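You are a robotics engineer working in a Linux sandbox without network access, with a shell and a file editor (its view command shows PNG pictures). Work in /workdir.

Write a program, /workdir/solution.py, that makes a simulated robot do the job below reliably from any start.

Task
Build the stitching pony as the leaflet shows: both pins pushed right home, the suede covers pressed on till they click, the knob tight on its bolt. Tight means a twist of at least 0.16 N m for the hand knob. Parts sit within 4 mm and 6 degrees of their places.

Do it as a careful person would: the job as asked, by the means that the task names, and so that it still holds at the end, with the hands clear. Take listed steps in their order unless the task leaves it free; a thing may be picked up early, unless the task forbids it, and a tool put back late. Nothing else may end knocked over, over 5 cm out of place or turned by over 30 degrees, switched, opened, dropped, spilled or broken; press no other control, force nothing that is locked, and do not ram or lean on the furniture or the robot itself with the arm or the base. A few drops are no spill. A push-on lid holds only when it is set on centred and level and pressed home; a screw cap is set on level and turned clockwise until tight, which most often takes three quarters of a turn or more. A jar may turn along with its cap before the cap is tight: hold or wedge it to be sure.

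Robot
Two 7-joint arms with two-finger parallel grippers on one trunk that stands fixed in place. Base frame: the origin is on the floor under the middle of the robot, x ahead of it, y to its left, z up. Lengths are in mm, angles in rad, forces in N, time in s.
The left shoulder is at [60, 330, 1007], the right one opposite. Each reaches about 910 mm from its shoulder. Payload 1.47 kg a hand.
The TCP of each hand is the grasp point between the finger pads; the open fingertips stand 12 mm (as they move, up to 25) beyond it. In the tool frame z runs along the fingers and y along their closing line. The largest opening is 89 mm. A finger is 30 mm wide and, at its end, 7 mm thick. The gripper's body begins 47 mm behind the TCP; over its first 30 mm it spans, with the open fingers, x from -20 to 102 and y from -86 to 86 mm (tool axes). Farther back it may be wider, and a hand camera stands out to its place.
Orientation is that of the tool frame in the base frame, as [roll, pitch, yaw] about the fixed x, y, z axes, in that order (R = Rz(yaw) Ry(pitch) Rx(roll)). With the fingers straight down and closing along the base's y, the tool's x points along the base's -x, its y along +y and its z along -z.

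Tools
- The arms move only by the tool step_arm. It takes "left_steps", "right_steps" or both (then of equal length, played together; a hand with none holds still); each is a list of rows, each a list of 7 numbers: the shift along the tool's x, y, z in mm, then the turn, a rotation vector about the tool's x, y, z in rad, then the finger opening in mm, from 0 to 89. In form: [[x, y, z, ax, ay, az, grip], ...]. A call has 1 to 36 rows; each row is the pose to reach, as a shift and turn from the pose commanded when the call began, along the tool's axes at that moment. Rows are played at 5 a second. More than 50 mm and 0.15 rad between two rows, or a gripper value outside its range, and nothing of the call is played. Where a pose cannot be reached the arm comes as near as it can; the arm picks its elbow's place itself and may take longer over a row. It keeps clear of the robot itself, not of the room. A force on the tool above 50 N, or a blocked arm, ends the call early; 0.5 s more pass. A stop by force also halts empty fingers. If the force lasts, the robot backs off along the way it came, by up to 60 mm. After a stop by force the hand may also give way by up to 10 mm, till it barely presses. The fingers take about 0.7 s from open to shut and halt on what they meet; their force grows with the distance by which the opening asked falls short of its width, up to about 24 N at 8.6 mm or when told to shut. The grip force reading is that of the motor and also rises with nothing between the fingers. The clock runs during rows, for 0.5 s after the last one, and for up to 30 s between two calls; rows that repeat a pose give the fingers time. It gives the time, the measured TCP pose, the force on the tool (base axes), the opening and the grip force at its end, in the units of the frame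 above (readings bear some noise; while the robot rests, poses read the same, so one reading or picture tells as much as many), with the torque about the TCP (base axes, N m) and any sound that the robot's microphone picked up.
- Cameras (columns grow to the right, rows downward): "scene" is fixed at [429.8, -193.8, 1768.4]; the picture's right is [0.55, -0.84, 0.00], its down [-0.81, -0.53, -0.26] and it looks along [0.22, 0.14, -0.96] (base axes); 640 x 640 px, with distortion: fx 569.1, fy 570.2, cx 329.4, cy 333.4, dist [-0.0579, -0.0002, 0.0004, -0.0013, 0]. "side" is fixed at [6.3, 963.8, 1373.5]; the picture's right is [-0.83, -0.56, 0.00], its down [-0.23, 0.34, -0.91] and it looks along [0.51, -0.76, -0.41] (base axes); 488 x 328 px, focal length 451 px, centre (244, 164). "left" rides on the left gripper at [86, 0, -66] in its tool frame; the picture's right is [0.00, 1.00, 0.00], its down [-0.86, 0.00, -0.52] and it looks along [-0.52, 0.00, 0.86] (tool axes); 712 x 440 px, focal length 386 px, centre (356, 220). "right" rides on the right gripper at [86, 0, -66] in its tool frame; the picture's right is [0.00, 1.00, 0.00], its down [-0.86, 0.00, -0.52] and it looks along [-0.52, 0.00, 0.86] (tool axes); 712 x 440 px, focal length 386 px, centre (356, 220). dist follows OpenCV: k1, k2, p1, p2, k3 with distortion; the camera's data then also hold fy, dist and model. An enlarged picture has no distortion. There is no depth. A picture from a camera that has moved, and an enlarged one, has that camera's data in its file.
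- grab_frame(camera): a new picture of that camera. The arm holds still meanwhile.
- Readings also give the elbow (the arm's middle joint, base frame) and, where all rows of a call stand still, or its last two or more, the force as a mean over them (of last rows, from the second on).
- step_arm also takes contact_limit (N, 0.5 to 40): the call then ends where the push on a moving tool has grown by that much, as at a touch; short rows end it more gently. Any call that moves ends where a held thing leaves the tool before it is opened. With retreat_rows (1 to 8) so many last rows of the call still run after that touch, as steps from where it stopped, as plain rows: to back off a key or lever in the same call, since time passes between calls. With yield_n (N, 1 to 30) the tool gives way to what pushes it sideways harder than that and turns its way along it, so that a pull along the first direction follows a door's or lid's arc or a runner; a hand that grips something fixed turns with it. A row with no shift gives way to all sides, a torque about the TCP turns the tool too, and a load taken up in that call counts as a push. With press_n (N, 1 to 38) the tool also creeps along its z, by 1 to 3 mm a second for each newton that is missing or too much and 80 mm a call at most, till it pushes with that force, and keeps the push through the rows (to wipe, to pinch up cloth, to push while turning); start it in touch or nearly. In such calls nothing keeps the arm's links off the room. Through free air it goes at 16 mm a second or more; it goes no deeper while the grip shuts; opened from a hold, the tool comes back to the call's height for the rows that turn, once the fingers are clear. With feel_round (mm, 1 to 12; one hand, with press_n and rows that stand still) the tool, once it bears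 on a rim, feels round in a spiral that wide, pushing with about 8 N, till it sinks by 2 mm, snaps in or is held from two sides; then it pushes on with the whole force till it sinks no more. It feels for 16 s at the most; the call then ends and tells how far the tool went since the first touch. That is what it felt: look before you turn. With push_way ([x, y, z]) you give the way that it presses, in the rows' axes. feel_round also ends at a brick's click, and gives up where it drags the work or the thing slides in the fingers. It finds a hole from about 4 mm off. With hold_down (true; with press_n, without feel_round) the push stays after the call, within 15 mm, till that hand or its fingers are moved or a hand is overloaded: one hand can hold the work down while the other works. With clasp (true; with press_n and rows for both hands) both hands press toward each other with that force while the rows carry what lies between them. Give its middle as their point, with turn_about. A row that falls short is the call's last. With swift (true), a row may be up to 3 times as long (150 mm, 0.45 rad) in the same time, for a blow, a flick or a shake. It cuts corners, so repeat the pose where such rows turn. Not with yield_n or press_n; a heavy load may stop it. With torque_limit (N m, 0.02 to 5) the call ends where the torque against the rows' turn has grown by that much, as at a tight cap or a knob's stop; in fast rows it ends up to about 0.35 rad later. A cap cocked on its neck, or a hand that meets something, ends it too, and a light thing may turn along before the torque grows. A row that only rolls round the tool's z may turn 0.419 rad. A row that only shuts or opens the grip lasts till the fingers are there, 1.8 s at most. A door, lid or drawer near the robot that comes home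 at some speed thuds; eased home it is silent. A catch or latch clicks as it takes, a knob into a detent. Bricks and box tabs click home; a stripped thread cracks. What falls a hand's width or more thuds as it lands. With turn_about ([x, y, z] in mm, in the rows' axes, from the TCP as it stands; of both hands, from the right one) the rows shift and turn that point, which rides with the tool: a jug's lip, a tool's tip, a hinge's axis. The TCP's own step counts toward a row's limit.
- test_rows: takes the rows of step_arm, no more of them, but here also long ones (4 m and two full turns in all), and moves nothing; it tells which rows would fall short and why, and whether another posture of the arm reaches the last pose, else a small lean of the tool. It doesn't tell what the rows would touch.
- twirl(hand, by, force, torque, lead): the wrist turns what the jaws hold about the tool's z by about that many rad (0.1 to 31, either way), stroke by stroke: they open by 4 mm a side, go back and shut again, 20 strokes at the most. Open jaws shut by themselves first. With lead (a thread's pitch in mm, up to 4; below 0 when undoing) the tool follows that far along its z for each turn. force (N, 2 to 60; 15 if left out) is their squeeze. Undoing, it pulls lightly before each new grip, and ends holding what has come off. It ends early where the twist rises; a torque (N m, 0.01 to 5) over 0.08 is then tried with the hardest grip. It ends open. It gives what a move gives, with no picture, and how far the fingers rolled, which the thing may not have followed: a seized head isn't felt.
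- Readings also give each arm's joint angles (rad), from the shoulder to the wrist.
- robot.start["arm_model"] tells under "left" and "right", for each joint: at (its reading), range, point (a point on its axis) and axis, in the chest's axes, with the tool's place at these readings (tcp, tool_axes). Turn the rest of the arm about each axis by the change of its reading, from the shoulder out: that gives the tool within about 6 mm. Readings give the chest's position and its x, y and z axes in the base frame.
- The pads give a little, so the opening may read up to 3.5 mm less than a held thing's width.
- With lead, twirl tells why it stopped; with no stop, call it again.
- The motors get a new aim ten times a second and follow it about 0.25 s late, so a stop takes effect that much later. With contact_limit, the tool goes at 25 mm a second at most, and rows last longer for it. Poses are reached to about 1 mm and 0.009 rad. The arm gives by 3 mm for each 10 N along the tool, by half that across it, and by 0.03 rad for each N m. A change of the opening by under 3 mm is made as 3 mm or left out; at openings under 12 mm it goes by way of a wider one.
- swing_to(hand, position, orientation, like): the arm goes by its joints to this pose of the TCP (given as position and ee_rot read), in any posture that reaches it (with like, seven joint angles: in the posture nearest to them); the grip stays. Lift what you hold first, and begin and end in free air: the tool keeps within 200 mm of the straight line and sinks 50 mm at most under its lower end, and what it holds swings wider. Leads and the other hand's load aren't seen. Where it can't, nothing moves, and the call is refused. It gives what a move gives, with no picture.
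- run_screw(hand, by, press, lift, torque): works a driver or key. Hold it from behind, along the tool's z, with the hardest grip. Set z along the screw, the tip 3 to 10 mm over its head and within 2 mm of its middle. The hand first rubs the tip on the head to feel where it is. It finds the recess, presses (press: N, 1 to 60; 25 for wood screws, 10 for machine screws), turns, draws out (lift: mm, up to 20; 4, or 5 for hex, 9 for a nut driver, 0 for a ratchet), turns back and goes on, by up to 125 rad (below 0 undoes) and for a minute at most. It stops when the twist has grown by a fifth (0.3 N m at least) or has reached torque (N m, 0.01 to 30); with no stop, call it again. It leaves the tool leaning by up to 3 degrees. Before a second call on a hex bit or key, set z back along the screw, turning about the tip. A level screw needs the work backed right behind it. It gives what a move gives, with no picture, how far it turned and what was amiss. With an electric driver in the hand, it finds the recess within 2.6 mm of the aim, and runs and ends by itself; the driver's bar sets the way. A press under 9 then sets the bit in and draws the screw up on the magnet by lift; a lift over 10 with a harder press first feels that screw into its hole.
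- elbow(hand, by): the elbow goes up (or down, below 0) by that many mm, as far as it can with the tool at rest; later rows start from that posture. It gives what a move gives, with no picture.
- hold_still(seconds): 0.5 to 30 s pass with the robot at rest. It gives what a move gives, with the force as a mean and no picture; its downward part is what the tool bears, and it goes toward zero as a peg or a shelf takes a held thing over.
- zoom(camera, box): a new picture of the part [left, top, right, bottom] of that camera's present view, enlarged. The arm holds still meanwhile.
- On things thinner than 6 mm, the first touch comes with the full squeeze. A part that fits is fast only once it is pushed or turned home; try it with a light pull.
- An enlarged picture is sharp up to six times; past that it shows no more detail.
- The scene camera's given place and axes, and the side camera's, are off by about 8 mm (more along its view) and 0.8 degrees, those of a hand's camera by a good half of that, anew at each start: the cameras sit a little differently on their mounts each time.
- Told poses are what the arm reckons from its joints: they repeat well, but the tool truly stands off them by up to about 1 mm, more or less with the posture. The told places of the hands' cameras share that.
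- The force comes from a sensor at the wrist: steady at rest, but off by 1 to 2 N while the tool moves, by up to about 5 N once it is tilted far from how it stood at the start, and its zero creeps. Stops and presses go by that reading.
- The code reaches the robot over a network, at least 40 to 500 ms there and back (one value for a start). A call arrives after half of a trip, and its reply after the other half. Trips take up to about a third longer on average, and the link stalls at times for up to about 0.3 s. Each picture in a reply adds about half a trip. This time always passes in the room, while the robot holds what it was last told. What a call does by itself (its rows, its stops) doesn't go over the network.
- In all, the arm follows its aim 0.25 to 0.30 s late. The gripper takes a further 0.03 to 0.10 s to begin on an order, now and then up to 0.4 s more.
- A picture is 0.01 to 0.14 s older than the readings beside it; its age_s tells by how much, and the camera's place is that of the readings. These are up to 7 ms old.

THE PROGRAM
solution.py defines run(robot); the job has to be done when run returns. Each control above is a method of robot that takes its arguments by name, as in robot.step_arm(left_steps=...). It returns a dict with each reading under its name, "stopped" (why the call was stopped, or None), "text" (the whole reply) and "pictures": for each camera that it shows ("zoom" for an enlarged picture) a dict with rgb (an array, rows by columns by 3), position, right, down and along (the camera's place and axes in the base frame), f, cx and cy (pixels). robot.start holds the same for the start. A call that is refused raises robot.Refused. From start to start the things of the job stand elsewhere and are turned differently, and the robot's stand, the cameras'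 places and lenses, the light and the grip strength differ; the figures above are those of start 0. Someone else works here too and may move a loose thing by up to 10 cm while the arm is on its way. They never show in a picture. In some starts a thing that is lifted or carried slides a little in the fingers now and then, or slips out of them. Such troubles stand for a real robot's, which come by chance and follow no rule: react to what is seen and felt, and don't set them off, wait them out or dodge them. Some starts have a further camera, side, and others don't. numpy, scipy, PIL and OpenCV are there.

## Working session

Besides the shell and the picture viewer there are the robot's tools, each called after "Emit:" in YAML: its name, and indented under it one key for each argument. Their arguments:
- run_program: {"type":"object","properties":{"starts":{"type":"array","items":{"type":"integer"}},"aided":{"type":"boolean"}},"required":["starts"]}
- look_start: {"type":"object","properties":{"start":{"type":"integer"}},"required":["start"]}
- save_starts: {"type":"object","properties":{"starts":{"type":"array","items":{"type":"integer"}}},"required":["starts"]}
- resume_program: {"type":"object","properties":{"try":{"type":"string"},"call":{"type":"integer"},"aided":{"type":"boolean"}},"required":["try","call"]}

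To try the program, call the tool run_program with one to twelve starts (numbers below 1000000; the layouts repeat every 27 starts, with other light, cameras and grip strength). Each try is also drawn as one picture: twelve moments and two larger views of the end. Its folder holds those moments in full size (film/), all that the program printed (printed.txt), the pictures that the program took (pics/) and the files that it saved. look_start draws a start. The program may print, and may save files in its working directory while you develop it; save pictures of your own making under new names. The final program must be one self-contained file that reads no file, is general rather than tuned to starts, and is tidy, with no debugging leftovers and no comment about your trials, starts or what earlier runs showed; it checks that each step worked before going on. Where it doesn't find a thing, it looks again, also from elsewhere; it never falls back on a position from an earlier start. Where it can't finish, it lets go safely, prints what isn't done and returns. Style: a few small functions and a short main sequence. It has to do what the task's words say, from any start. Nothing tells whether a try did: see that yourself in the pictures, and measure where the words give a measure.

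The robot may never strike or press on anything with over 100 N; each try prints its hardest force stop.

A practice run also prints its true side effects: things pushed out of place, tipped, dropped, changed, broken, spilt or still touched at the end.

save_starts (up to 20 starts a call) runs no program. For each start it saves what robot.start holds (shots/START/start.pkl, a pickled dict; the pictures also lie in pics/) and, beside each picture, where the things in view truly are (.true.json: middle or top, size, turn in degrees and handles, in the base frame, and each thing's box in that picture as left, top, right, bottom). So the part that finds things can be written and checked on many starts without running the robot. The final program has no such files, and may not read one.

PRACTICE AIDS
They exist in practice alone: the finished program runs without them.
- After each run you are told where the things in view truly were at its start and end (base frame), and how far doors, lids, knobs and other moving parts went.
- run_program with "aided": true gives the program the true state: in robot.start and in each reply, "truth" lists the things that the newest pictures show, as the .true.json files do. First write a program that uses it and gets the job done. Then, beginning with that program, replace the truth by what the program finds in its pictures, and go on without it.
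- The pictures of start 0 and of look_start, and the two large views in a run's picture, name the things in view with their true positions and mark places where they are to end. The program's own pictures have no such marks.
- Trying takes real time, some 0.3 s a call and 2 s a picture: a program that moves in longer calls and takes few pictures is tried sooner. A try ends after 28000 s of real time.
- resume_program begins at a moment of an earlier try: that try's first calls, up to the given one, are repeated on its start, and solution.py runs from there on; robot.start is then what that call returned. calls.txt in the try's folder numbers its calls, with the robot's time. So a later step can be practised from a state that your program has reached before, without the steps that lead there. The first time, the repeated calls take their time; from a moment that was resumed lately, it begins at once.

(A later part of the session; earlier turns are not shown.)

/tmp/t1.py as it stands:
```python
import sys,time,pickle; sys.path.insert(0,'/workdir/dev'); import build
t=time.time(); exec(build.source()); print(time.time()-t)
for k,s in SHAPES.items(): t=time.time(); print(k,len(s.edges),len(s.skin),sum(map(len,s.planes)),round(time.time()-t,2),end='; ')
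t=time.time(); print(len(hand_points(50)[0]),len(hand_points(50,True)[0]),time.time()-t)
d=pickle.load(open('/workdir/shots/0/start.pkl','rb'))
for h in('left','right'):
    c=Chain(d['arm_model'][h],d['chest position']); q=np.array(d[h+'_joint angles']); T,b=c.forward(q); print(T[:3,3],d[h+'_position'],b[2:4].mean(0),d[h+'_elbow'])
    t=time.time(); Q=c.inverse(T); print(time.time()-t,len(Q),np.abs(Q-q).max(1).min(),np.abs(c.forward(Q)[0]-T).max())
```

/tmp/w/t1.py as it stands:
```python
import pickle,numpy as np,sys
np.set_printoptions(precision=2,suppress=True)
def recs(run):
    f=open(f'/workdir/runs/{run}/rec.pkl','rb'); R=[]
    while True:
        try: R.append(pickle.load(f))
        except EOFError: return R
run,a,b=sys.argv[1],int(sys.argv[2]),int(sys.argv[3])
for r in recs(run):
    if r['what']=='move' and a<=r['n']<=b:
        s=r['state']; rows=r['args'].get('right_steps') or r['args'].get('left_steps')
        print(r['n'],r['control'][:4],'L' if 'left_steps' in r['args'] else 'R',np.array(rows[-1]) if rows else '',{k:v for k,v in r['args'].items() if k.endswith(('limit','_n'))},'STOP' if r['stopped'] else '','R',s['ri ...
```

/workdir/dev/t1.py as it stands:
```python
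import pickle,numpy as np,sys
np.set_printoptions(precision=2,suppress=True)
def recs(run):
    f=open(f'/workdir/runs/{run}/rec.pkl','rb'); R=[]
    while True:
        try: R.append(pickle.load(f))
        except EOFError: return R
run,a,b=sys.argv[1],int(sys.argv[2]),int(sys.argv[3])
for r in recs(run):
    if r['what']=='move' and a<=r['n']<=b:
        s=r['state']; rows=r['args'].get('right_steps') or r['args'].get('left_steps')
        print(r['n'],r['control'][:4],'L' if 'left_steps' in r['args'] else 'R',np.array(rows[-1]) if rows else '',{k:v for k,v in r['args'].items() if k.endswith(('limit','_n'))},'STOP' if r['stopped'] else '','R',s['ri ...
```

```bash
cd /workdir && python3 dev/t1.py 036_start4 578 596 | cut -c1-260; echo; python3 dev/t1.py 036_start6 514 529 | cut -c1-260; echo; python3 dev/t1.py 036_start6 590 597 | cut -c1-260;  python3 dev/t1.py 036_start9 739 745 | cut -c1-260
```

```text
579 step R [-0.33 -0.92 10.65 -0.01 -0.    0.    0.  ] {}  R [567.6, -31.5, 865.9] [0.0, -1.0, 0.0] L [571.3, 120.4, 866.2] [-0.4, -0.4, 0.4]
580 step R [ 0.53 -0.25 17.33 -0.    0.    0.    0.  ] {'contact_limit': 6}  R [569.9, -17.2, 865.6] [1.1, -5.7, 0.0] L [571.5, 123.3, 866.0] [-2.0, 3.8, 0.7]
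584 step R [ 0.    0.    0.5  -0.    0.    2.09  0.  ] {'press_n': 5}  R [569.0, -16.2, 865.3] [0.4, -5.4, -0.2] L [572.0, 123.8, 866.0] [-0.9, 4.1, 0.2]
585 step R [  0.  -0. -12.   0.   0.   0.   0.] {'contact_limit': 7}  R [566.5, -22.9, 866.5] [2.3, 5.0, -1.2] L [570.3, 117.1, 866.4] [-1.0, -4.2, 0.4]
586 step R [ 0.   0.  -0.5 -0.  -0.  -2.1  0. ] {}  R [568.3, -27.4, 866.2] [-0.4, -0.8, 0.0] L [571.8, 121.4, 866.0] [-0.1, -0.5, 0.1]
587 step R [ 0.49  0.24 17.05 -0.    0.    0.    0.  ] {'contact_limit': 4} STOP R [568.5, -17.9, 865.8] [0.3, -1.0, -0.2] L [571.4, 122.3, 865.9] [-0.7, -0.2, 0.2]
588 step R [0.   0.   0.5  0.   0.   2.09 0.  ] {'press_n': 8}  R [570.0, -12.7, 866.1] [-0.7, -7.0, 1.0] L [572.9, 127.1, 866.1] [-1.0, 5.4, 0.8]
589 step R [  0.   0. -15.   0.   0.   0.   0.] {'contact_limit': 10}  R [566.9, -21.3, 866.5] [1.2, 3.9, -0.6] L [570.5, 118.4, 866.2] [-0.4, -4.4, 0.2]
590 step R [-0.    0.   -0.5   0.    0.   -2.09  0.  ] {}  R [567.1, -22.0, 867.1] [0.8, 4.4, -0.6] L [570.5, 118.0, 866.2] [-0.6, -5.0, 0.1]
591 step R [-0.37  1.48 11.77  0.    0.   -0.    0.  ] {'contact_limit': 4} STOP R [569.7, -15.9, 866.3] [-0.5, -0.8, -0.1] L [572.0, 124.0, 865.9] [0.4, -0.1, 0.1]
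592 step R [ 0.    0.    0.5  -0.   -0.    2.09  0.  ] {'press_n': 12}  R [572.4, -8.5, 865.4] [-1.0, -10.6, 0.4] L [573.9, 131.0, 866.4] [-0.3, 8.1, 0.8]
593 step R [ -0.   0. -19.   0.   0.   0.   0.] {'contact_limit': 14}  R [568.6, -18.4, 865.9] [1.5, 3.0, -1.2] L [571.2, 121.3, 866.2] [-0.2, -3.5, 0.4]
594 step R [ 0.   0.  -0.5 -0.   0.  -2.1  0. ] {}  R [568.2, -18.7, 867.3] [1.1, 2.3, -0.4] L [571.2, 121.3, 865.9] [0.0, -3.7, 0.2]
595 step R [-0.1   0.02  8.7   0.   -0.   -0.    0.  ] {'contact_limit': 4}  R [570.3, -14.3, 866.3] [-0.3, -3.8, 0.6] L [572.5, 125.9, 865.8] [0.3, 2.5, 0.3]
596 step R [  1.     0.24 -29.15  -0.    -0.02   0.     0.  ] {}  R [568.2, -41.9, 867.1] [-0.1, -0.8, 0.1] L [572.4, 124.0, 865.8] [0.3, -0.2, 0.2]

514 step R [ 1.22 -0.38 17.72  0.    0.    0.    0.  ] {'contact_limit': 6}  R [562.1, -225.4, 866.5] [-0.5, -5.0, 0.2] L [564.9, -92.1, 871.9] [-1.2, 2.7, 1.8]
518 step R [-0.   -0.    0.5   0.   -0.    2.09  0.  ] {'press_n': 5}  R [562.4, -223.4, 867.7] [-1.6, -4.5, 2.9] L [565.6, -90.9, 871.7] [-1.9, 4.2, 2.2]
519 step R [ -0.   0. -12.   0.   0.   0.   0.] {'contact_limit': 7}  R [560.5, -228.8, 867.8] [0.6, 6.2, 1.7] L [563.8, -96.3, 871.8] [0.5, -4.1, 0.2]
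520 step R [ 0.   -0.   -0.5  -0.    0.   -2.09  0.  ] {}  R [561.6, -233.6, 866.8] [-0.5, -0.3, -0.7] L [564.7, -94.0, 872.0] [-0.2, -0.3, 0.8]
521 step R [-0.62  0.76 12.77 -0.   -0.01 -0.    0.  ] {'contact_limit': 4} STOP R [562.7, -226.3, 866.3] [-1.0, -0.1, -0.2] L [565.0, -92.9, 872.1] [0.6, -0.5, 0.3]
522 step R [ 0.   -0.    0.5   0.   -0.    2.09  0.  ] {'press_n': 8}  R [564.2, -221.0, 866.4] [-0.6, -5.9, 4.5] L [566.8, -89.1, 872.1] [-0.6, 4.7, 1.1]
523 step R [  0.   0. -15.   0.   0.   0.   0.] {'contact_limit': 10}  R [561.6, -227.5, 867.3] [0.7, 5.3, 1.8] L [564.4, -95.4, 872.0] [1.2, -4.2, 0.3]
524 step R [ 0.   -0.   -0.5   0.   -0.   -2.09  0.  ] {}  R [561.5, -229.0, 865.1] [0.8, 4.3, -0.9] L [563.7, -96.1, 872.3] [0.5, -4.6, 0.1]
525 step R [ 0.2   0.1  10.41 -0.    0.   -0.01  0.  ] {'contact_limit': 4}  R [563.1, -223.9, 865.2] [0.3, -3.1, -0.3] L [566.0, -90.9, 871.9] [-0.6, 2.1, 0.9]
526 step R [ 0.    0.    0.5  -0.   -0.    2.09  0.  ] {'press_n': 12}  R [564.8, -218.1, 865.7] [-0.1, -9.4, 4.2] L [568.3, -86.4, 871.8] [-0.9, 8.1, 1.6]
527 step R [  0.   0. -19.   0.   0.   0.   0.] {'contact_limit': 14}  R [561.3, -227.2, 866.5] [0.5, 4.2, 2.2] L [564.3, -95.5, 872.0] [1.6, -3.4, 0.3]
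528 step R [ 0.    0.   -0.5   0.   -0.   -2.09  0.  ] {}  R [562.4, -231.0, 865.8] [-0.2, 0.4, -1.4] L [565.3, -93.2, 872.0] [0.7, -0.9, 0.2]
529 step R [ 0.56  0.03 10.77 -0.   -0.   -0.    0.  ] {'contact_limit': 4} STOP R [562.9, -223.9, 865.5] [0.7, 0.4, -0.9] L [565.3, -91.7, 871.8] [-0.6, -1.0, 0.0]

590 step R [ 0.88 -0.55 17.44 -0.   -0.   -0.    0.  ] {'contact_limit': 6} STOP R [563.1, -227.9, 866.7] [-0.3, 0.1, -0.1] L [566.9, -91.2, 872.2] [-0.3, -0.9, 0.0]
594 step R [ 0.   -0.    0.5   0.   -0.    2.09  0.  ] {'press_n': 5}  R [563.3, -219.1, 866.1] [0.5, -2.3, 0.1] L [567.4, -89.9, 871.8] [-0.6, 1.5, 0.5]
595 step R [  0.   0. -12.   0.   0.   0.   0.] {'contact_limit': 7} STOP R [561.6, -225.0, 866.7] [-0.4, 0.9, -0.1] L [565.9, -95.6, 872.1] [0.4, -1.4, 0.2]
596 step R [ 0.  0.  0.  0.  0.  0. 49.] {}  R [562.4, -224.4, 866.7] [0.0, 0.5, 0.2] L [565.5, -95.7, 871.9] [0.5, -1.0, 0.3]
597 step R [  0.   0. -60.   0.   0.   0.  49.] {}  R [560.4, -284.5, 868.5] [0.0, 0.4, 0.1] L [565.5, -95.7, 872.0] [0.5, -1.1, 0.4]
739 step R [ 0.11  0.08 17.28 -0.    0.    0.    0.  ] {'contact_limit': 6} STOP R [522.5, -182.5, 866.5] [-1.6, -0.9, -0.8] L [523.8, -44.0, 863.6] [-0.1, 0.2, 1.5]
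743 step R [-0.   -0.    0.5   0.   -0.    2.09  0.  ] {'press_n': 5}  R [524.0, -180.0, 865.4] [-1.7, -3.8, -2.3] L [524.8, -41.4, 864.2] [-0.3, 3.0, 2.8]
744 step R [  0.   0. -12.   0.   0.   0.   0.] {'contact_limit': 7} STOP R [522.0, -184.7, 866.0] [-0.5, 0.7, -2.5] L [522.9, -46.4, 864.2] [-0.3, -1.3, 1.8]
745 step R [ 0.  0.  0.  0.  0.  0. 49.] {}  R [523.0, -184.8, 867.1] [-0.7, -0.1, 0.1] L [522.9, -46.2, 864.1] [-0.2, -0.9, 1.5]
```

```bash
cd /workdir && for s in 1 17; do echo "=== $s"; awk '/INSTALL cover/{p=1} p' runs/036_start$s/log.txt | grep -v "recheck base" | cut -c1-200 | head -75; done
```

```text
=== 1
[498 704s c112] INSTALL cover
[498 704s c112]  LOCATE cover
[509 723s c114]   find cover [556.7 177.9 756.3] up [1.0, -0.0, -0.02] 0.88 2 views true[ 0.7 -0.1  0.3]
[509 723s c116]  grip cover left price 5.9 w 54.5 z [-0.02, 0.0, -1.0] -> [0.02, -1.0, 0.0] local [17.9 -0.  22. ]
[512 729s c116]  recheck cover d[-0.7  0.3  0.2] r[-0.1 -0.2 -0.2] share 0.87/157 1 views true[-0.1  0.2  0.5]
[515 734s c116]   width 52.8 F [-0.2 -1.   0.2]
[517 736s c116]  load cover tool d [-3.3  0.   1.1] r [-0.  -0.9 -0. ] share 0.89/137 1 views true[-2.6 -0.1 -1.4]
[517 736s c116]  PUT cover
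[525 747s c117]   recheck jaw d[0.1 0.1 0.2] r[-0. -0.  0.] share 0.87/433 3 views true[ 0.3  0.9 -0.1]
[525 747s c118]   load cover tool d [ 2.1  0.1 -2.4] r [ 0.   0.7 -0.1] share 0.87/308 3 views true[ 1.1  1.1 -0.5]
[527 755s c118]   push 10 short -0.4 side [ 0.6 -1.   0. ] F [-1.5  0.2  8.5] w 54.7 FREE
[530 755s c119]   recheck jaw d[ 0.  -0.7  0.1] r[ 0.5 -0.  -0.2] share 0.93/224 3 views true[-0.   0.1  0.4]
[530 755s c119]   load cover tool d [-0.8  0.   1.2] r [-0.1  6.7 -0.1] share 0.84/323 3 views true[ 0.2  0.  -1.8]
[531 759s c119]     > heard: snap
[531 759s c119]   push 32 short -3.1 side [ 0.1 -1.6  0. ] F [-1.6 -0.6 20. ] w 54.7 FREE
[536 763s c120]   recheck jaw d[-0.1 -0.  -0. ] r[ 0.1 -0.1 -0. ] share 0.89/236 3 views true[0.7 1.1 0.4]
[536 763s c120]   recheck cover d[0.4 4.6 1.9] r[1.8 0.3 0.1] share 0.93/316 3 views true[ 0.8  0.8 -1. ]
[536 763s c120]   rest cover short -0.6 fast True
[536 763s c120] INSTALL cover
[536 763s c120]  LOCATE cover
[546 779s c121]   find cover [719.4 205.5 761.6] up [-0.01, 0.01, 1.0] 0.90 2 views true[0.4 0.5 0.6]
[546 779s c121]  grip cover left price 6.2 w 54.5 z [0.01, -0.86, -0.51] -> [0.01, -0.87, -0.5] local [-9.5  0.  34.3]
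[550 785s c121]  recheck cover d[ 0.  -0.4  0. ] r[ 0.3 -0.  -0. ] share 0.65/158 1 views true[0.4 0.1 0.7]
[553 790s c122]   width 52.8 F [-0.4 -0.7  0. ]
[555 793s c122]  load cover tool d [-5.2  0.1  1.5] r [-0.4  0.3  0.1] share 0.91/68 1 views true[ 0.5  0.4 -4.2]
[555 793s c122]  PUT cover
[562 801s c123]   recheck jaw d[ 0.1 -0.1 -0.1] r[ 0.2  0.1 -0.1] share 0.89/238 2 views true[ 0.9  1.2 -0.2]
[562 801s c123]   load cover tool d [ 1.5  0.1 -1.6] r [-0.2  1.5 -0.1] share 0.73/130 2 views true[ 0.5  1.5 -2. ]
[564 809s c123]   push 10 short -1.7 side [ 0.4 -0.8  0. ] F [-1.6 -1.1  5.8] w 54.7 FREE
[566 809s c123]   recheck jaw d[ 0.1  0.1 -0.1] r[ 0.   0.1 -0. ] share 0.93/143 2 views true[0.2 1.2 0.3]
[566 809s c124]   load cover tool d [ 2.1  0.  -1.5] r [ 0.1  0.4 -0. ] share 0.91/84 2 views true[ 0.6  1.4 -0.8]
[567 813s c124]   push 32 short -0.3 side [-0.4 -2.   0. ] F [-2.4 -1.3 15. ] w 54.7 FREE
[568 815s c124]     > heard: snap
[572 817s c124]   recheck jaw d[ 0.  -0.7  0.1] r[ 0.5 -0.1 -0.1] share 0.81/327 3 views true[ 1.4 -0.1 -0. ]
[572 817s c125]   recheck cover d[-0.3  1.6  0.3] r[ 0.8  0.2 -0.3] share 0.81/319 3 views true[ 0.8  0.3 -0.4]
[572 817s c125]   rest cover short 0.4 fast False
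[572 817s c125]  PRESS cover cover
[579 830s c125]   recheck jaw d[ 0.3 -0.1 -0. ] r[ 0.1  0.2 -0.2] share 0.84/165 2 views true[ 1.8  0.5 -0.7]
[581 838s c125]   push 32 short 2.6 side [ 1.1 -2.4  0. ] F [-2.4 -1.8 14.7] w 0.0 FREE
[585 841s c126]   recheck jaw d[ 0.7 -0.  -0. ] r[ 0.1  0.4 -0.3] share 0.81/164 2 views true[ 1.6  0.4 -1.2]
[585 841s c126]   recheck cover d[-0.5  0.4 -0.2] r[0.  0.1 0.1] share 0.94/140 2 views true[0.3 0.8 0.9]
[585 841s c126]   rest cover short 2.9 fast False
[585 841s c126] PRINT Starting this step afresh: the cover isn't home
[585 841s c126] CLEAR_HANDS
[588 849s c126] LOCATE base
[593 854s c127]  find base [722.6  -1.8 850.5] up [0.0, -0.0, 1.0] 0.89 2 views true[ 0.6  1.2 81.5]
[593 854s c127] INSTALL cover
[593 854s c127]  LOCATE cover
[600 866s c128]   find cover [722.2   6.8 949.6] up [0.01, 0.01, 1.0] 0.88 2 views true[0.2 0.8 0.6]
[600 866s c128]  PRESS cover cover
[603 869s c128]   recheck jaw d[ 0.3 -0.2 -0. ] r[ 0.1  0.2 -0.2] share 0.85/165 2 views true[ 1.5  0.2 -0.3]
[605 877s c128]   push 32 short 2.6 side [ 0.8 -2.3 -0. ] F [-2.8 -1.6 14.5] w 0.0 FREE
[609 880s c128]   recheck jaw d[ 0.6 -0.1 -0. ] r[ 0.1  0.4 -0.5] share 0.85/163 2 views true[ 1.7  0.1 -0.9]
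[609 880s c128]   recheck cover d[-0.1 -0.3 -0.1] r[0.6 0.2 0.1] share 0.93/139 2 views true[0.1 0.5 1.3]
[609 880s c128]   rest cover short 3.0 fast False
[609 880s c128] PRINT Starting this step afresh: the cover isn't home
[609 880s c128] CLEAR_HANDS
[612 887s c129] LOCATE base
[617 894s c130]  find base [722.5  -1.5 850.6] up [0.0, -0.0, 1.0] 0.90 2 views true[ 0.5  1.5 81.6]
[617 894s c130] INSTALL cover
[617 894s c130]  LOCATE cover
[625 906s c130]   find cover [722.5   6.5 950.6] up [0.01, 0.0, 1.0] 0.86 2 views true[0.5 0.5 1.6]
[625 906s c130]  PRESS cover cover
[628 909s c131]   recheck jaw d[ 0.4 -0.2 -0. ] r[ 0.2  0.2 -0.2] share 0.84/165 2 views true[ 1.6  0.3 -0.2]
[630 918s c131]   push 32 short 2.3 side [ 0.6 -1.7 -0. ] F [-1.8 -1.5 14.2] w 0.0 FREE
[634 921s c131]   recheck jaw d[ 0.3 -0.1 -0. ] r[ 0.1  0.1 -0.2] share 0.85/163 2 views true[ 1.4  0.2 -0.8]
[634 921s c131]   recheck cover d[-0.5  0.1 -0.2] r[0.6 0.1 0.2] share 0.94/139 2 views true[0.1 0.6 1. ]
[634 921s c131]   rest cover short 2.6 fast False
[634 921s c131] PRINT Starting this step afresh: the cover isn't home
[634 921s c131] CLEAR_HANDS
[637 929s c131] LOCATE base
[642 936s c132]  find base [722.6  -1.6 850.5] up [0.0, -0.0, 1.0] 0.91 2 views true[ 0.6  1.4 81.5]
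[642 936s c132] INSTALL cover
[642 936s c132]  LOCATE cover
[650 949s c133]   find cover [722.1   6.7 950. ] up [0.02, -0.0, 1.0] 0.88 2 views true[0.1 0.7 1. ]
=== 17
[424 655s c100] INSTALL cover
[424 655s c100]  LOCATE cover
[433 671s c101]   find cover [852.4 130.4 747.7] up [1.0, -0.0, -0.01] 0.91 2 views true[0.4 1.4 0.7]
[433 671s c104]  grip cover left price 8.1 w 54.5 z [0.49, 0.01, -0.87] -> [0.13, 0.48, -0.87] local [21.5 -0.  16.5]
[437 678s c104]  recheck cover d[0.3 0.1 0.1] r[-0.   0.2  0. ] share 0.92/149 1 views true[0.8 1.4 0.8]
[440 683s c104]   width 52.8 F [ 0.4 -0.4  2.3]
[442 685s c104]  load cover tool d [-0.6 -0.  -0.4] r [-0.  0.  0.] share 0.89/136 1 views true[0.5 0.7 0.6]
[442 685s c104]  PUT cover STAGE [613.9 199.  756.2] up[1. 0. 0.]
[445 689s c104]   load cover tool d [-1.3 -0.   2.1] r [-0.2  3.8  0.1] share 0.90/137 1 views true[ 0.5  1.2 -0.5]
[447 693s c104]     > stopped in row 7 (left hand): CONTACT
[447 693s c104]   push 6 short 0.6 side [ 0.6 -0.3  0. ] F [ 0.2 -0.4  0.3] w 52.8 stopped
[448 693s c104]   load cover tool d [-0.   0.   0.1] r [-0.   0.2 -0. ] share 0.89/110 1 views true[ 0.   0.4 -0.5]
[450 696s c104]   rest cover short 0.3 fast False
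[450 696s c104] INSTALL cover
[450 696s c104]  LOCATE cover
[456 703s c105]   find cover [618.4 211.2 756.3] up [1.0, 0.0, -0.02] 0.92 2 views true[0.4 0.2 0.3]
[456 703s c106]  grip cover left price 6.1 w 54.5 z [-0.0, -0.02, -1.0] -> [-0.0, -1.0, 0.0] local [17.9  0.  15. ]
[459 710s c106]  recheck cover d[-0.2 -0.3  0.1] r[-0.3 -0.   0.2] share 0.88/207 1 views true[ 0.3 -0.1  0.3]
[462 715s c106]   width 52.8 F [-0.3 -0.3  0.5]
[464 718s c106]  load cover tool d [-0.5  0.  -0.2] r [-0.1  0.2  0.1] share 0.86/194 1 views true[1.5 1.4 0. ]
[464 718s c106]  PUT cover
[474 729s c108]   recheck jaw d[0.1 0.3 0.2] r[-0.1  0.1  0.3] share 0.86/397 3 views true[ 0.9  1.2 -0.4]
[474 729s c108]   load cover tool d [ 0.3  0.  -0.3] r [-0.1  0.5  0.1] share 0.86/365 3 views true[ 0.4  0.3 -0.3]
[476 737s c108]     > stopped in row 20 (left hand): CONTACT
[476 737s c108]   push 10 short 1.7 side [ 0.2 -0.4  0. ] F [ 0.1 -0.1  2.5] w 54.9 stopped
[479 737s c109]   recheck jaw d[0.1 0.2 0.1] r[-0.   0.1  0.3] share 0.91/238 3 views true[ 0.8  1.2 -0.5]
[479 737s c109]   load cover tool d [ 0.4 -0.  -1.3] r [-0.3 -2.3 -0. ] share 0.92/262 3 views true[ 0.1  1.  -0.5]
[480 742s c109]     > heard: snap
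[480 742s c109]   push 32 short 0.0 side [ 0.5 -0.6 -0. ] F [-4.7  3.3 21.4] w 54.9 FREE
[485 746s c110]   recheck jaw d[0.1 0.  0. ] r[-0.1  0.   0.1] share 0.90/242 3 views true[-0.   1.7 -1. ]
[485 746s c110]   recheck cover d[-0.5  0.8 -0.7] r[-0.   0.2  0.1] share 0.92/274 3 views true[-0.1  1.3 -1.6]
[485 746s c110]   rest cover short 0.2 fast True
[485 746s c110] INSTALL cover
[485 746s c110]  LOCATE cover
[494 760s c111]   find cover [655.  155.8 760.6] up [-0.01, 0.0, 1.0] 0.93 2 views true[ 1.   0.8 -0.4]
[494 760s c112]  grip cover left price 4.0 w 54.5 z [0.0, 0.01, -1.0] -> [0.0, 0.0, -1.0] local [-7.  -0.  27.7]
[500 770s c112]  recheck cover d[0.3 0.6 0.3] r[-0.  -0.   0.2] share 0.92/148 1 views true[ 1.4  1.4 -0.2]
[503 775s c112]   width 54.9 F [-0.1 -0.3  0.4]
[505 777s c112]  load cover tool d [-0.5 -0.  -0.4] r [ 0.  -0.3 -0. ] share 0.87/142 1 views true[ 0.7  2.2 -1.1]
[505 777s c112]  PUT cover
[513 786s c113]   recheck jaw d[-0.1 -0.  -0. ] r[ 0.  -0.1 -0. ] share 0.93/204 2 views true[ 1.6  0.5 -0.4]
[513 786s c113]   load cover tool d [ 0.8 -0.  -0.8] r [ 0.1 -3.2 -0.1] share 0.92/273 2 views true[ 1.5  1.2 -0.2]
[515 793s c113]     > stopped in row 20 (left hand): CONTACT
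[515 793s c113]   push 10 short 2.0 side [-0.3 -0.2  0. ] F [-0.1  0.1  0.1] w 54.9 stopped
[517 793s c114]   recheck jaw d[ 0.1  0.  -0. ] r[-0.   0.  -0.1] share 0.92/96 2 views true[ 0.7  1.4 -0.3]
[517 793s c114]   load cover tool d [-0.1  0.   0. ] r [-0.   0.1  0. ] share 0.92/212 2 views true[ 0.9  1.4 -0.2]
[518 797s c114]   push 32 short 0.8 side [ 0.2 -2.4  0. ] F [-3.3  0.2 16.4] w 54.9 FREE
[522 801s c114]   recheck jaw d[ 0.2 -0.4 -0. ] r[ 0.2  0.1 -0. ] share 0.92/96 2 views true[ 1.   1.  -0.3]
[522 801s c115]   recheck cover d[-0.2  0.7  0.5] r[ 0.4  0.3 -0.4] share 0.93/175 2 views true[ 1.   0.6 -0.8]
[522 801s c115]   rest cover short 1.3 fast False
[522 801s c115]  PRESS cover cover
[528 811s c115]   recheck jaw d[-0.  -0.1 -0. ] r[ 0.1 -0.  -0. ] share 0.85/116 1 views true[-1.1  2.2 -0.4]
[530 820s c115]     > heard: snap
[530 820s c115]   push 32 short 2.0 side [ 1.9  0.4 -0. ] F [-3.7 -1.8 20.1] w 0.0 FREE
[533 823s c115]   recheck jaw d[-0.1 -0.7 -0. ] r[ 0.4 -0.  -0.1] share 0.81/115 1 views true[-0.8  1.8 -0.7]
[533 823s c115]   recheck cover d[-1.6  1.7 -2.5] r[0.1 0.4 0.3] share 0.90/98 1 views true[-0.6  2.3 -1.7]
[533 823s c115]   rest cover short -0.2 fast False
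[533 823s c115] PRINT Starting this step afresh: the cover isn't home
[533 823s c115] CLEAR_HANDS
[536 831s c116] LOCATE base
[541 838s c117]  find base [601.  -47.5 850.1] up [-0.0, -0.0, 1.0] 0.80 2 views true[ 0.   1.5 81.1]
[541 838s c117] INSTALL cover
[541 838s c117]  LOCATE cover
[546 844s c118]   find cover [600.6 -39.4 946.4] up [0.01, 0.01, 1.0] 0.81 2 views true[-0.4  1.6 -2.6]
[546 844s c118]  PRESS cover cover
[548 846s c118]   recheck jaw d[-0.1 -0.4 -0. ] r[ 0.2 -0.  -0.2] share 0.80/114 1 views true[-1.   2.2 -0.6]
[550 854s c118]   push 32 short 1.9 side [ 0.5  0.1 -0. ] F [-3.8 -1.9 19.9] w 0.0 FREE
[553 856s c118]   recheck jaw d[ 0. -0. -0.] r[ 0.   0.  -0.1] share 0.88/116 1 views true[-0.6  2.6 -0.7]
[553 856s c118]   recheck cover d[-0.   1.4 -0.5] r[ 0.2  0.  -0.1] share 0.88/124 1 views true[-0.4  2.  -0.1]
[553 856s c118]   rest cover short 1.4 fast False
[553 856s c118] PRINT Starting this step afresh: the cover isn't home
[553 856s c118] CLEAR_HANDS
[556 863s c118] LOCATE base
[561 870s c119]  find base [601.5 -47.4 849.9] up [0.0, -0.0, 1.0] 0.76 2 views true[ 0.5  1.6 80.9]
[561 870s c120] INSTALL cover
```

```bash
cd /workdir && for s in 7; do echo "=== $s"; awk '/INSTALL cover/{p=1} p' runs/036_start$s/log.txt | grep -v "recheck base\|recheck jaw" | cut -c1-200 | head -120; done
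```

```text
=== 7
[299 494s c76] INSTALL cover
[299 494s c76]  LOCATE cover
[306 509s c77]   find cover [698.9 100.1 753.4] up [0.99, 0.14, 0.07] 0.81 2 views true[-0.1  0.1  0.4]
[306 509s c78]  grip cover left price 5.5 w 54.5 z [0.63, -0.2, -0.75] -> [-0.02, -0.71, -0.71] local [21.1  0.  19.2]
[309 514s c78]  recheck cover d[-0.4 -0.1 -0.1] r[-0.4 -0.5  0.9] share 0.92/172 1 views true[-0.5 -0.   0.3]
[312 520s c78]   width 52.8 F [ 0.1  0.1 -0.2]
[314 522s c78]  load cover tool d [-0.9  0.   0. ] r [  0.6 -10.5  -0.6] share 0.95/111 1 views true[-0.7  1.3 -0.3]
[314 522s c78]  PUT cover
[322 533s c80]   load cover tool d [-0.3 -0.1  3.4] r [-0.3 11.2  0.5] share 0.85/321 3 views true[ 0.6 -0.3  0.5]
[324 542s c80]     > stopped in row 20 (left hand): CONTACT
[324 542s c80]   push 10 short 0.8 side [ 0.1  0.3 -0. ] F [0.4 0.1 0.7] w 54.8 stopped
[327 542s c81]   load cover tool d [ 0.8 -0.   0. ] r [0.  0.2 0. ] share 0.84/279 3 views true[ 0.1  0.1 -0.6]
[328 547s c81]     > heard: snap
[328 547s c81]   push 32 short -1.5 side [ 2.4  0.  -0. ] F [-0.8  3.2 17.1] w 54.8 FREE
[333 550s c81]   recheck cover d[-0.5  0.9 -0.2] r[-0.2  0.  -0.1] share 0.91/321 3 views true[-0.2  0.1 -1.7]
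[333 550s c81]   rest cover short -1.6 fast True
[333 550s c81] INSTALL cover
[333 550s c81]  LOCATE cover
[341 566s c82]   find cover [515.5 155.9 762.9] up [-0.1, -0.03, 0.99] 0.85 2 views true[ 0.5  0.9 -0.1]
[342 569s c83]  grip cover right price 3.8 w 54.5 z [0.1, 0.02, -0.99] -> [0.0, 0.0, -1.0] local [-7.  -0.  27.7]
[347 578s c83]  recheck cover d[-1.3 -0.3 -0.1] r[-0.   0.2  0. ] share 0.90/176 1 views true[-0.8  0.6 -0.2]
[350 583s c83]   width 54.8 F [ 0.1  0.4 -0.6]
[352 586s c83]  load cover tool d [ 0.3 -0.   0.5] r [-0.1  0.5  0.1] share 0.83/141 1 views true[-1.7 -0.4 -0.2]
[352 586s c83]  PUT cover
[360 597s c85]   load cover tool d [ 0.4 -0.   0.2] r [-0.1 -1.2  0. ] share 0.79/254 2 views true[-1.4  0.   0. ]
[362 602s c85]     > stopped in row 9 (right hand): CONTACT
[362 602s c85]   push 10 short 20.7 side [0.6 0.2 0. ] F [ 0.   0.3 -0.2] w 54.8 stopped
[365 604s c85]   load cover tool d [ 0.3 -0.  -0. ] r [-0.   0.4  0. ] share 0.80/251 2 views true[-0.6  0.3 -0.3]
[367 608s c86]     > stopped in row 9 (right hand): CONTACT
[367 608s c86]   push 10 short 20.5 side [0.6 0.6 0. ] F [-0.3  0.4 -0.2] w 54.8 stopped
[370 609s c86]   load cover tool d [ 0.5 -0.   0.1] r [0.1 2.1 0.1] share 0.78/250 2 views true[-0.4  1.1  0.5]
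[372 613s c86]     > stopped in row 6 (right hand): CONTACT
[372 613s c86]   push 10 short 24.2 side [ 0.5  1.  -0. ] F [0.  0.4 0. ] w 54.8 stopped
[375 614s c87]   load cover tool d [-0.2  0.  -0.2] r [-0.  -1.1 -0. ] share 0.80/252 2 views true[-0.5  0.9 -0.1]
[377 619s c87]     > stopped in row 9 (right hand): CONTACT
[377 619s c87]   push 10 short 20.8 side [ 0.4  0.9 -0. ] F [-0.1  0.2 -0.2] w 54.8 stopped
[380 620s c87]   load cover tool d [ 0.1  0.  -0. ] r [ 0.  -0.1 -0. ] share 0.81/249 2 views true[-0.2  1.  -0.3]
[382 624s c87]     > stopped in row 9 (right hand): CONTACT
[382 624s c87]   push 10 short 21.0 side [ 0.9  1.1 -0. ] F [-0.5  0.4 -0.1] w 54.8 stopped
[385 625s c88]   load cover tool d [-0.2  0.  -0. ] r [-0.  -0.5  0. ] share 0.80/223 2 views true[-1.1  0.2  0.6]
[387 630s c88]     > stopped in row 9 (right hand): CONTACT
[387 630s c88]   push 10 short 20.7 side [ 0.1  1.2 -0. ] F [-0.5  0.3  0.1] w 54.8 stopped
[390 631s c88]   load cover tool d [-0.1  0.   0. ] r [-0.  -0.1 -0. ] share 0.81/252 2 views true[-0.5 -0.   0.4]
[392 635s c88]     > stopped in row 7 (right hand): CONTACT
[392 635s c88]   push 10 short 24.5 side [ 0.3  1.8 -0. ] F [ 0.2  0.4 -0.2] w 54.8 stopped
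[395 636s c89]   load cover tool d [ 0.   0.  -0.1] r [-0.  -0.4  0. ] share 0.81/250 2 views true[-0.1  0.8  0.3]
[397 641s c89]     > stopped in row 9 (right hand): CONTACT
[397 641s c89]   push 10 short 21.0 side [ 0.6  0.2 -0. ] F [-0.1  0.5  0. ] w 54.8 stopped
[400 642s c90]   load cover tool d [ 0.  -0.   0.1] r [-0.   0.5  0. ] share 0.78/249 2 views true[-0.4  0.2  0.3]
[402 646s c90]     > stopped in row 9 (right hand): CONTACT
[402 646s c90]   push 10 short 20.7 side [ 0.4  0.4 -0. ] F [0.1 0.3 0. ] w 54.8 stopped
[405 648s c90]   load cover tool d [-0.2  0.   0. ] r [ 0.  -0.4  0. ] share 0.81/251 2 views true[-0.5  0.4  0.4]
[407 652s c90]     > stopped in row 7 (right hand): CONTACT
[407 652s c90]   push 10 short 24.9 side [ 0.   0.9 -0. ] F [ 0.1  0.2 -0.4] w 54.8 stopped
[410 653s c91]   load cover tool d [-0.1  0.   0.1] r [ 0.  -0.4 -0. ] share 0.80/251 2 views true[-0.9  0.6  0. ]
[412 657s c91]     > stopped in row 9 (right hand): CONTACT
[412 657s c91]   push 10 short 20.9 side [ 0.3 -0.2 -0. ] F [-0.2  0.2  0. ] w 54.8 stopped
[415 658s c91]   load cover tool d [ 0.4 -0.   0.1] r [-0.1  6.1  0.1] share 0.81/252 2 views true[-1.5  1.1  0.2]
[417 662s c91]     > stopped in row 6 (right hand): CONTACT
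[417 662s c91]   push 10 short 25.1 side [-0.1  0.8 -0. ] F [-0.2  0.4  0.1] w 54.8 stopped
[420 664s c92]   load cover tool d [ 0.1  0.  -0.3] r [-0. -1.  0.] share 0.81/254 2 views true[-0.1  0.6  0.5]
[422 668s c92]     > stopped in row 9 (right hand): CONTACT
[422 668s c92]   push 10 short 20.7 side [ 0.2  0.3 -0. ] F [-0.2 -0.1 -0.2] w 54.8 stopped
[424 670s c92] PRINT Starting this step afresh: the cover doesn't go in
[424 670s c92] CLEAR_HANDS
[429 680s c92]  SET_DOWN
[429 680s c93]   PUT cover STAGE [ 660.1 -151.4  740. ] up[0. 0. 1.]
[432 686s c93]    load cover tool d [-2.4  0.   1.9] r [ 0.5 -7.2 -0.4] share 0.86/143 1 views true[-2.6  2.4 -2.2]
[434 690s c93]      > stopped in row 7 (right hand): CONTACT
[434 690s c93]    push 6 short -0.1 side [ 0.6 -0.1  0. ] F [ 0.   0.7 -0.2] w 54.8 stopped
[435 690s c94]    load cover tool d [-0.   0.   0.1] r [ 0. -0. -0.] share 0.86/143 1 views true[-2.6  2.4 -2.4]
[437 693s c94]    rest cover short -0.6 fast False
[439 698s c94] LOCATE base
[443 704s c95]  find base [513.6 -46.6 850. ] up [0.0, -0.0, 1.0] 0.82 2 views true[-2.4 -0.6 81. ]
[443 704s c95] INSTALL cover
[443 704s c95]  LOCATE cover
[449 711s c96]   find cover [ 659.2 -151.6  753.4] up [-0.07, -0.01, 1.0] 0.91 2 views true[-1.8  1.4 -0.6]
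[449 711s c97]  grip cover right price 4.0 w 54.5 z [0.03, -0.06, -1.0] -> [-0.0, -0.0, -1.0] local [-7.  -0.  27.7]
[453 718s c97]  recheck cover d[ 1.3 -1.  -0.8] r[ 0.3 -0.1  0.3] share 0.90/176 1 views true[-0.5  0.5 -1.4]
[456 724s c97]   width 54.8 F [-0.4  0.5 -0.3]
[458 726s c97]  load cover tool d [-0.8  0.  -0.7] r [ 0.   0.8 -0. ] share 0.82/140 1 views true[-2.3  1.3 -1.2]
[458 726s c97]  PUT cover
[466 738s c99]   load cover tool d [ 1.9  0.  -1.1] r [ 0.1  2.8 -0.1] share 0.81/248 2 views true[-1.   1.   0.9]
[468 742s c99]     > stopped in row 6 (right hand): CONTACT
[468 742s c99]   push 10 short 24.7 side [ 0.2  1.  -0. ] F [0.2 0.2 0.1] w 54.8 stopped
[471 743s c99]   load cover tool d [0.2 0.  0.3] r [ 0.  -1.3 -0. ] share 0.82/249 2 views true[-0.5  1.1 -0.1]
[473 747s c99]     > stopped in row 6 (right hand): CONTACT
[473 747s c99]   push 10 short 24.4 side [ 0.3  1.1 -0. ] F [0.2 0.3 0.1] w 54.8 stopped
[476 748s c100]   load cover tool d [ 0.1 -0.   0. ] r [-0.  -0.6  0. ] share 0.82/248 2 views true[-1.3  1.8  0.1]
[478 753s c100]     > stopped in row 7 (right hand): CONTACT
[478 753s c100]   push 10 short 24.4 side [ 0.5  1.  -0. ] F [0.  0.4 0.3] w 54.8 stopped
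[481 754s c101]   load cover tool d [-1.2 -0.   0.1] r [ 0.1 -3.4  0.3] share 0.83/250 2 views true[-1.2 -0.  -0. ]
[483 758s c101]     > stopped in row 9 (right hand): CONTACT
[483 758s c101]   push 10 short 21.2 side [-0.2  0.2 -0. ] F [0.  0.2 0.3] w 54.8 stopped
[486 760s c102]   load cover tool d [ 0.  -0.   0.1] r [-0.   0.6  0. ] share 0.82/251 2 views true[-0.7  0.1  0.3]
[488 764s c102]     > stopped in row 9 (right hand): CONTACT
[488 764s c102]   push 10 short 20.8 side [ 0.  -0.1  0. ] F [0.1 0.5 0. ] w 54.8 stopped
[491 765s c102]   load cover tool d [-0.3  0.   0.1] r [-0.  -0.3  0. ] share 0.83/219 2 views true[-0.8  0.1  0.7]
[493 770s c102]     > stopped in row 9 (right hand): CONTACT
[493 770s c102]   push 10 short 20.6 side [ 0.4 -0.  -0. ] F [-0.2  0.6  0. ] w 54.8 stopped
[496 771s c103]   load cover tool d [-0.1  0.   0. ] r [-0.  -0.3 -0. ] share 0.82/254 2 views true[-0.2 -0.2 -0.4]
[498 776s c103]     > stopped in row 9 (right hand): CONTACT
[498 776s c103]   push 10 short 20.5 side [ 0.5  0.1 -0. ] F [0.2 0.4 0. ] w 54.8 stopped
[501 777s c104]   load cover tool d [ 0.2  0.  -0.2] r [-0.  -0.2  0. ] share 0.83/222 2 views true[-0.5 -0.6 -0.6]
[503 781s c104]     > stopped in row 9 (right hand): CONTACT
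[503 781s c104]   push 10 short 20.7 side [-0.1 -0.3  0. ] F [0.2 0.5 0.2] w 54.8 stopped
[506 782s c105]   load cover tool d [-0. -0.  0.] r [-0.   0.2  0. ] share 0.80/246 2 views true[-0.8 -0.3  0.5]
[508 787s c105]     > stopped in row 9 (right hand): CONTACT
[508 787s c105]   push 10 short 20.5 side [ 0.2  0.5 -0. ] F [-0.2  0.3  0.2] w 54.8 stopped
[511 788s c105]   load cover tool d [-0.  0.  0.] r [ 0.  -0.2 -0. ] share 0.82/251 2 views true[-0.2 -0.  -0.5]
[513 793s c106]     > stopped in row 8 (right hand): CONTACT
[513 793s c106]   push 10 short 21.0 side [ 0.4  0.3 -0. ] F [0.1 0.2 0.4] w 54.8 stopped
[516 794s c106]   load cover tool d [-0.  0.  0.] r [-0.   0.1 -0. ] share 0.83/214 2 views true[-0.5 -0.2 -0.4]
[518 799s c106]     > stopped in row 9 (right hand): CONTACT
[518 799s c106]   push 10 short 20.5 side [ 0.8  0.8 -0. ] F [-0.2  0.1  0.2] w 54.8 stopped
[521 800s c107]   load cover tool d [-0.1 -0.   0.1] r [0.  0.1 0. ] share 0.80/254 2 views true[-1.5 -0.2 -0. ]
[523 804s c107]     > stopped in row 8 (right hand): CONTACT
[523 804s c107]   push 10 short 20.9 side [ 0.4  0.9 -0. ] F [-0.1  0.1  0. ] w 54.8 stopped
[526 805s c107]   load cover tool d [ 0.1  0.  -0.1] r [-0. -0.  0.] share 0.84/220 2 views true[-0.7  0.2  0.1]
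[528 810s c108]     > stopped in row 9 (right hand): CONTACT
```

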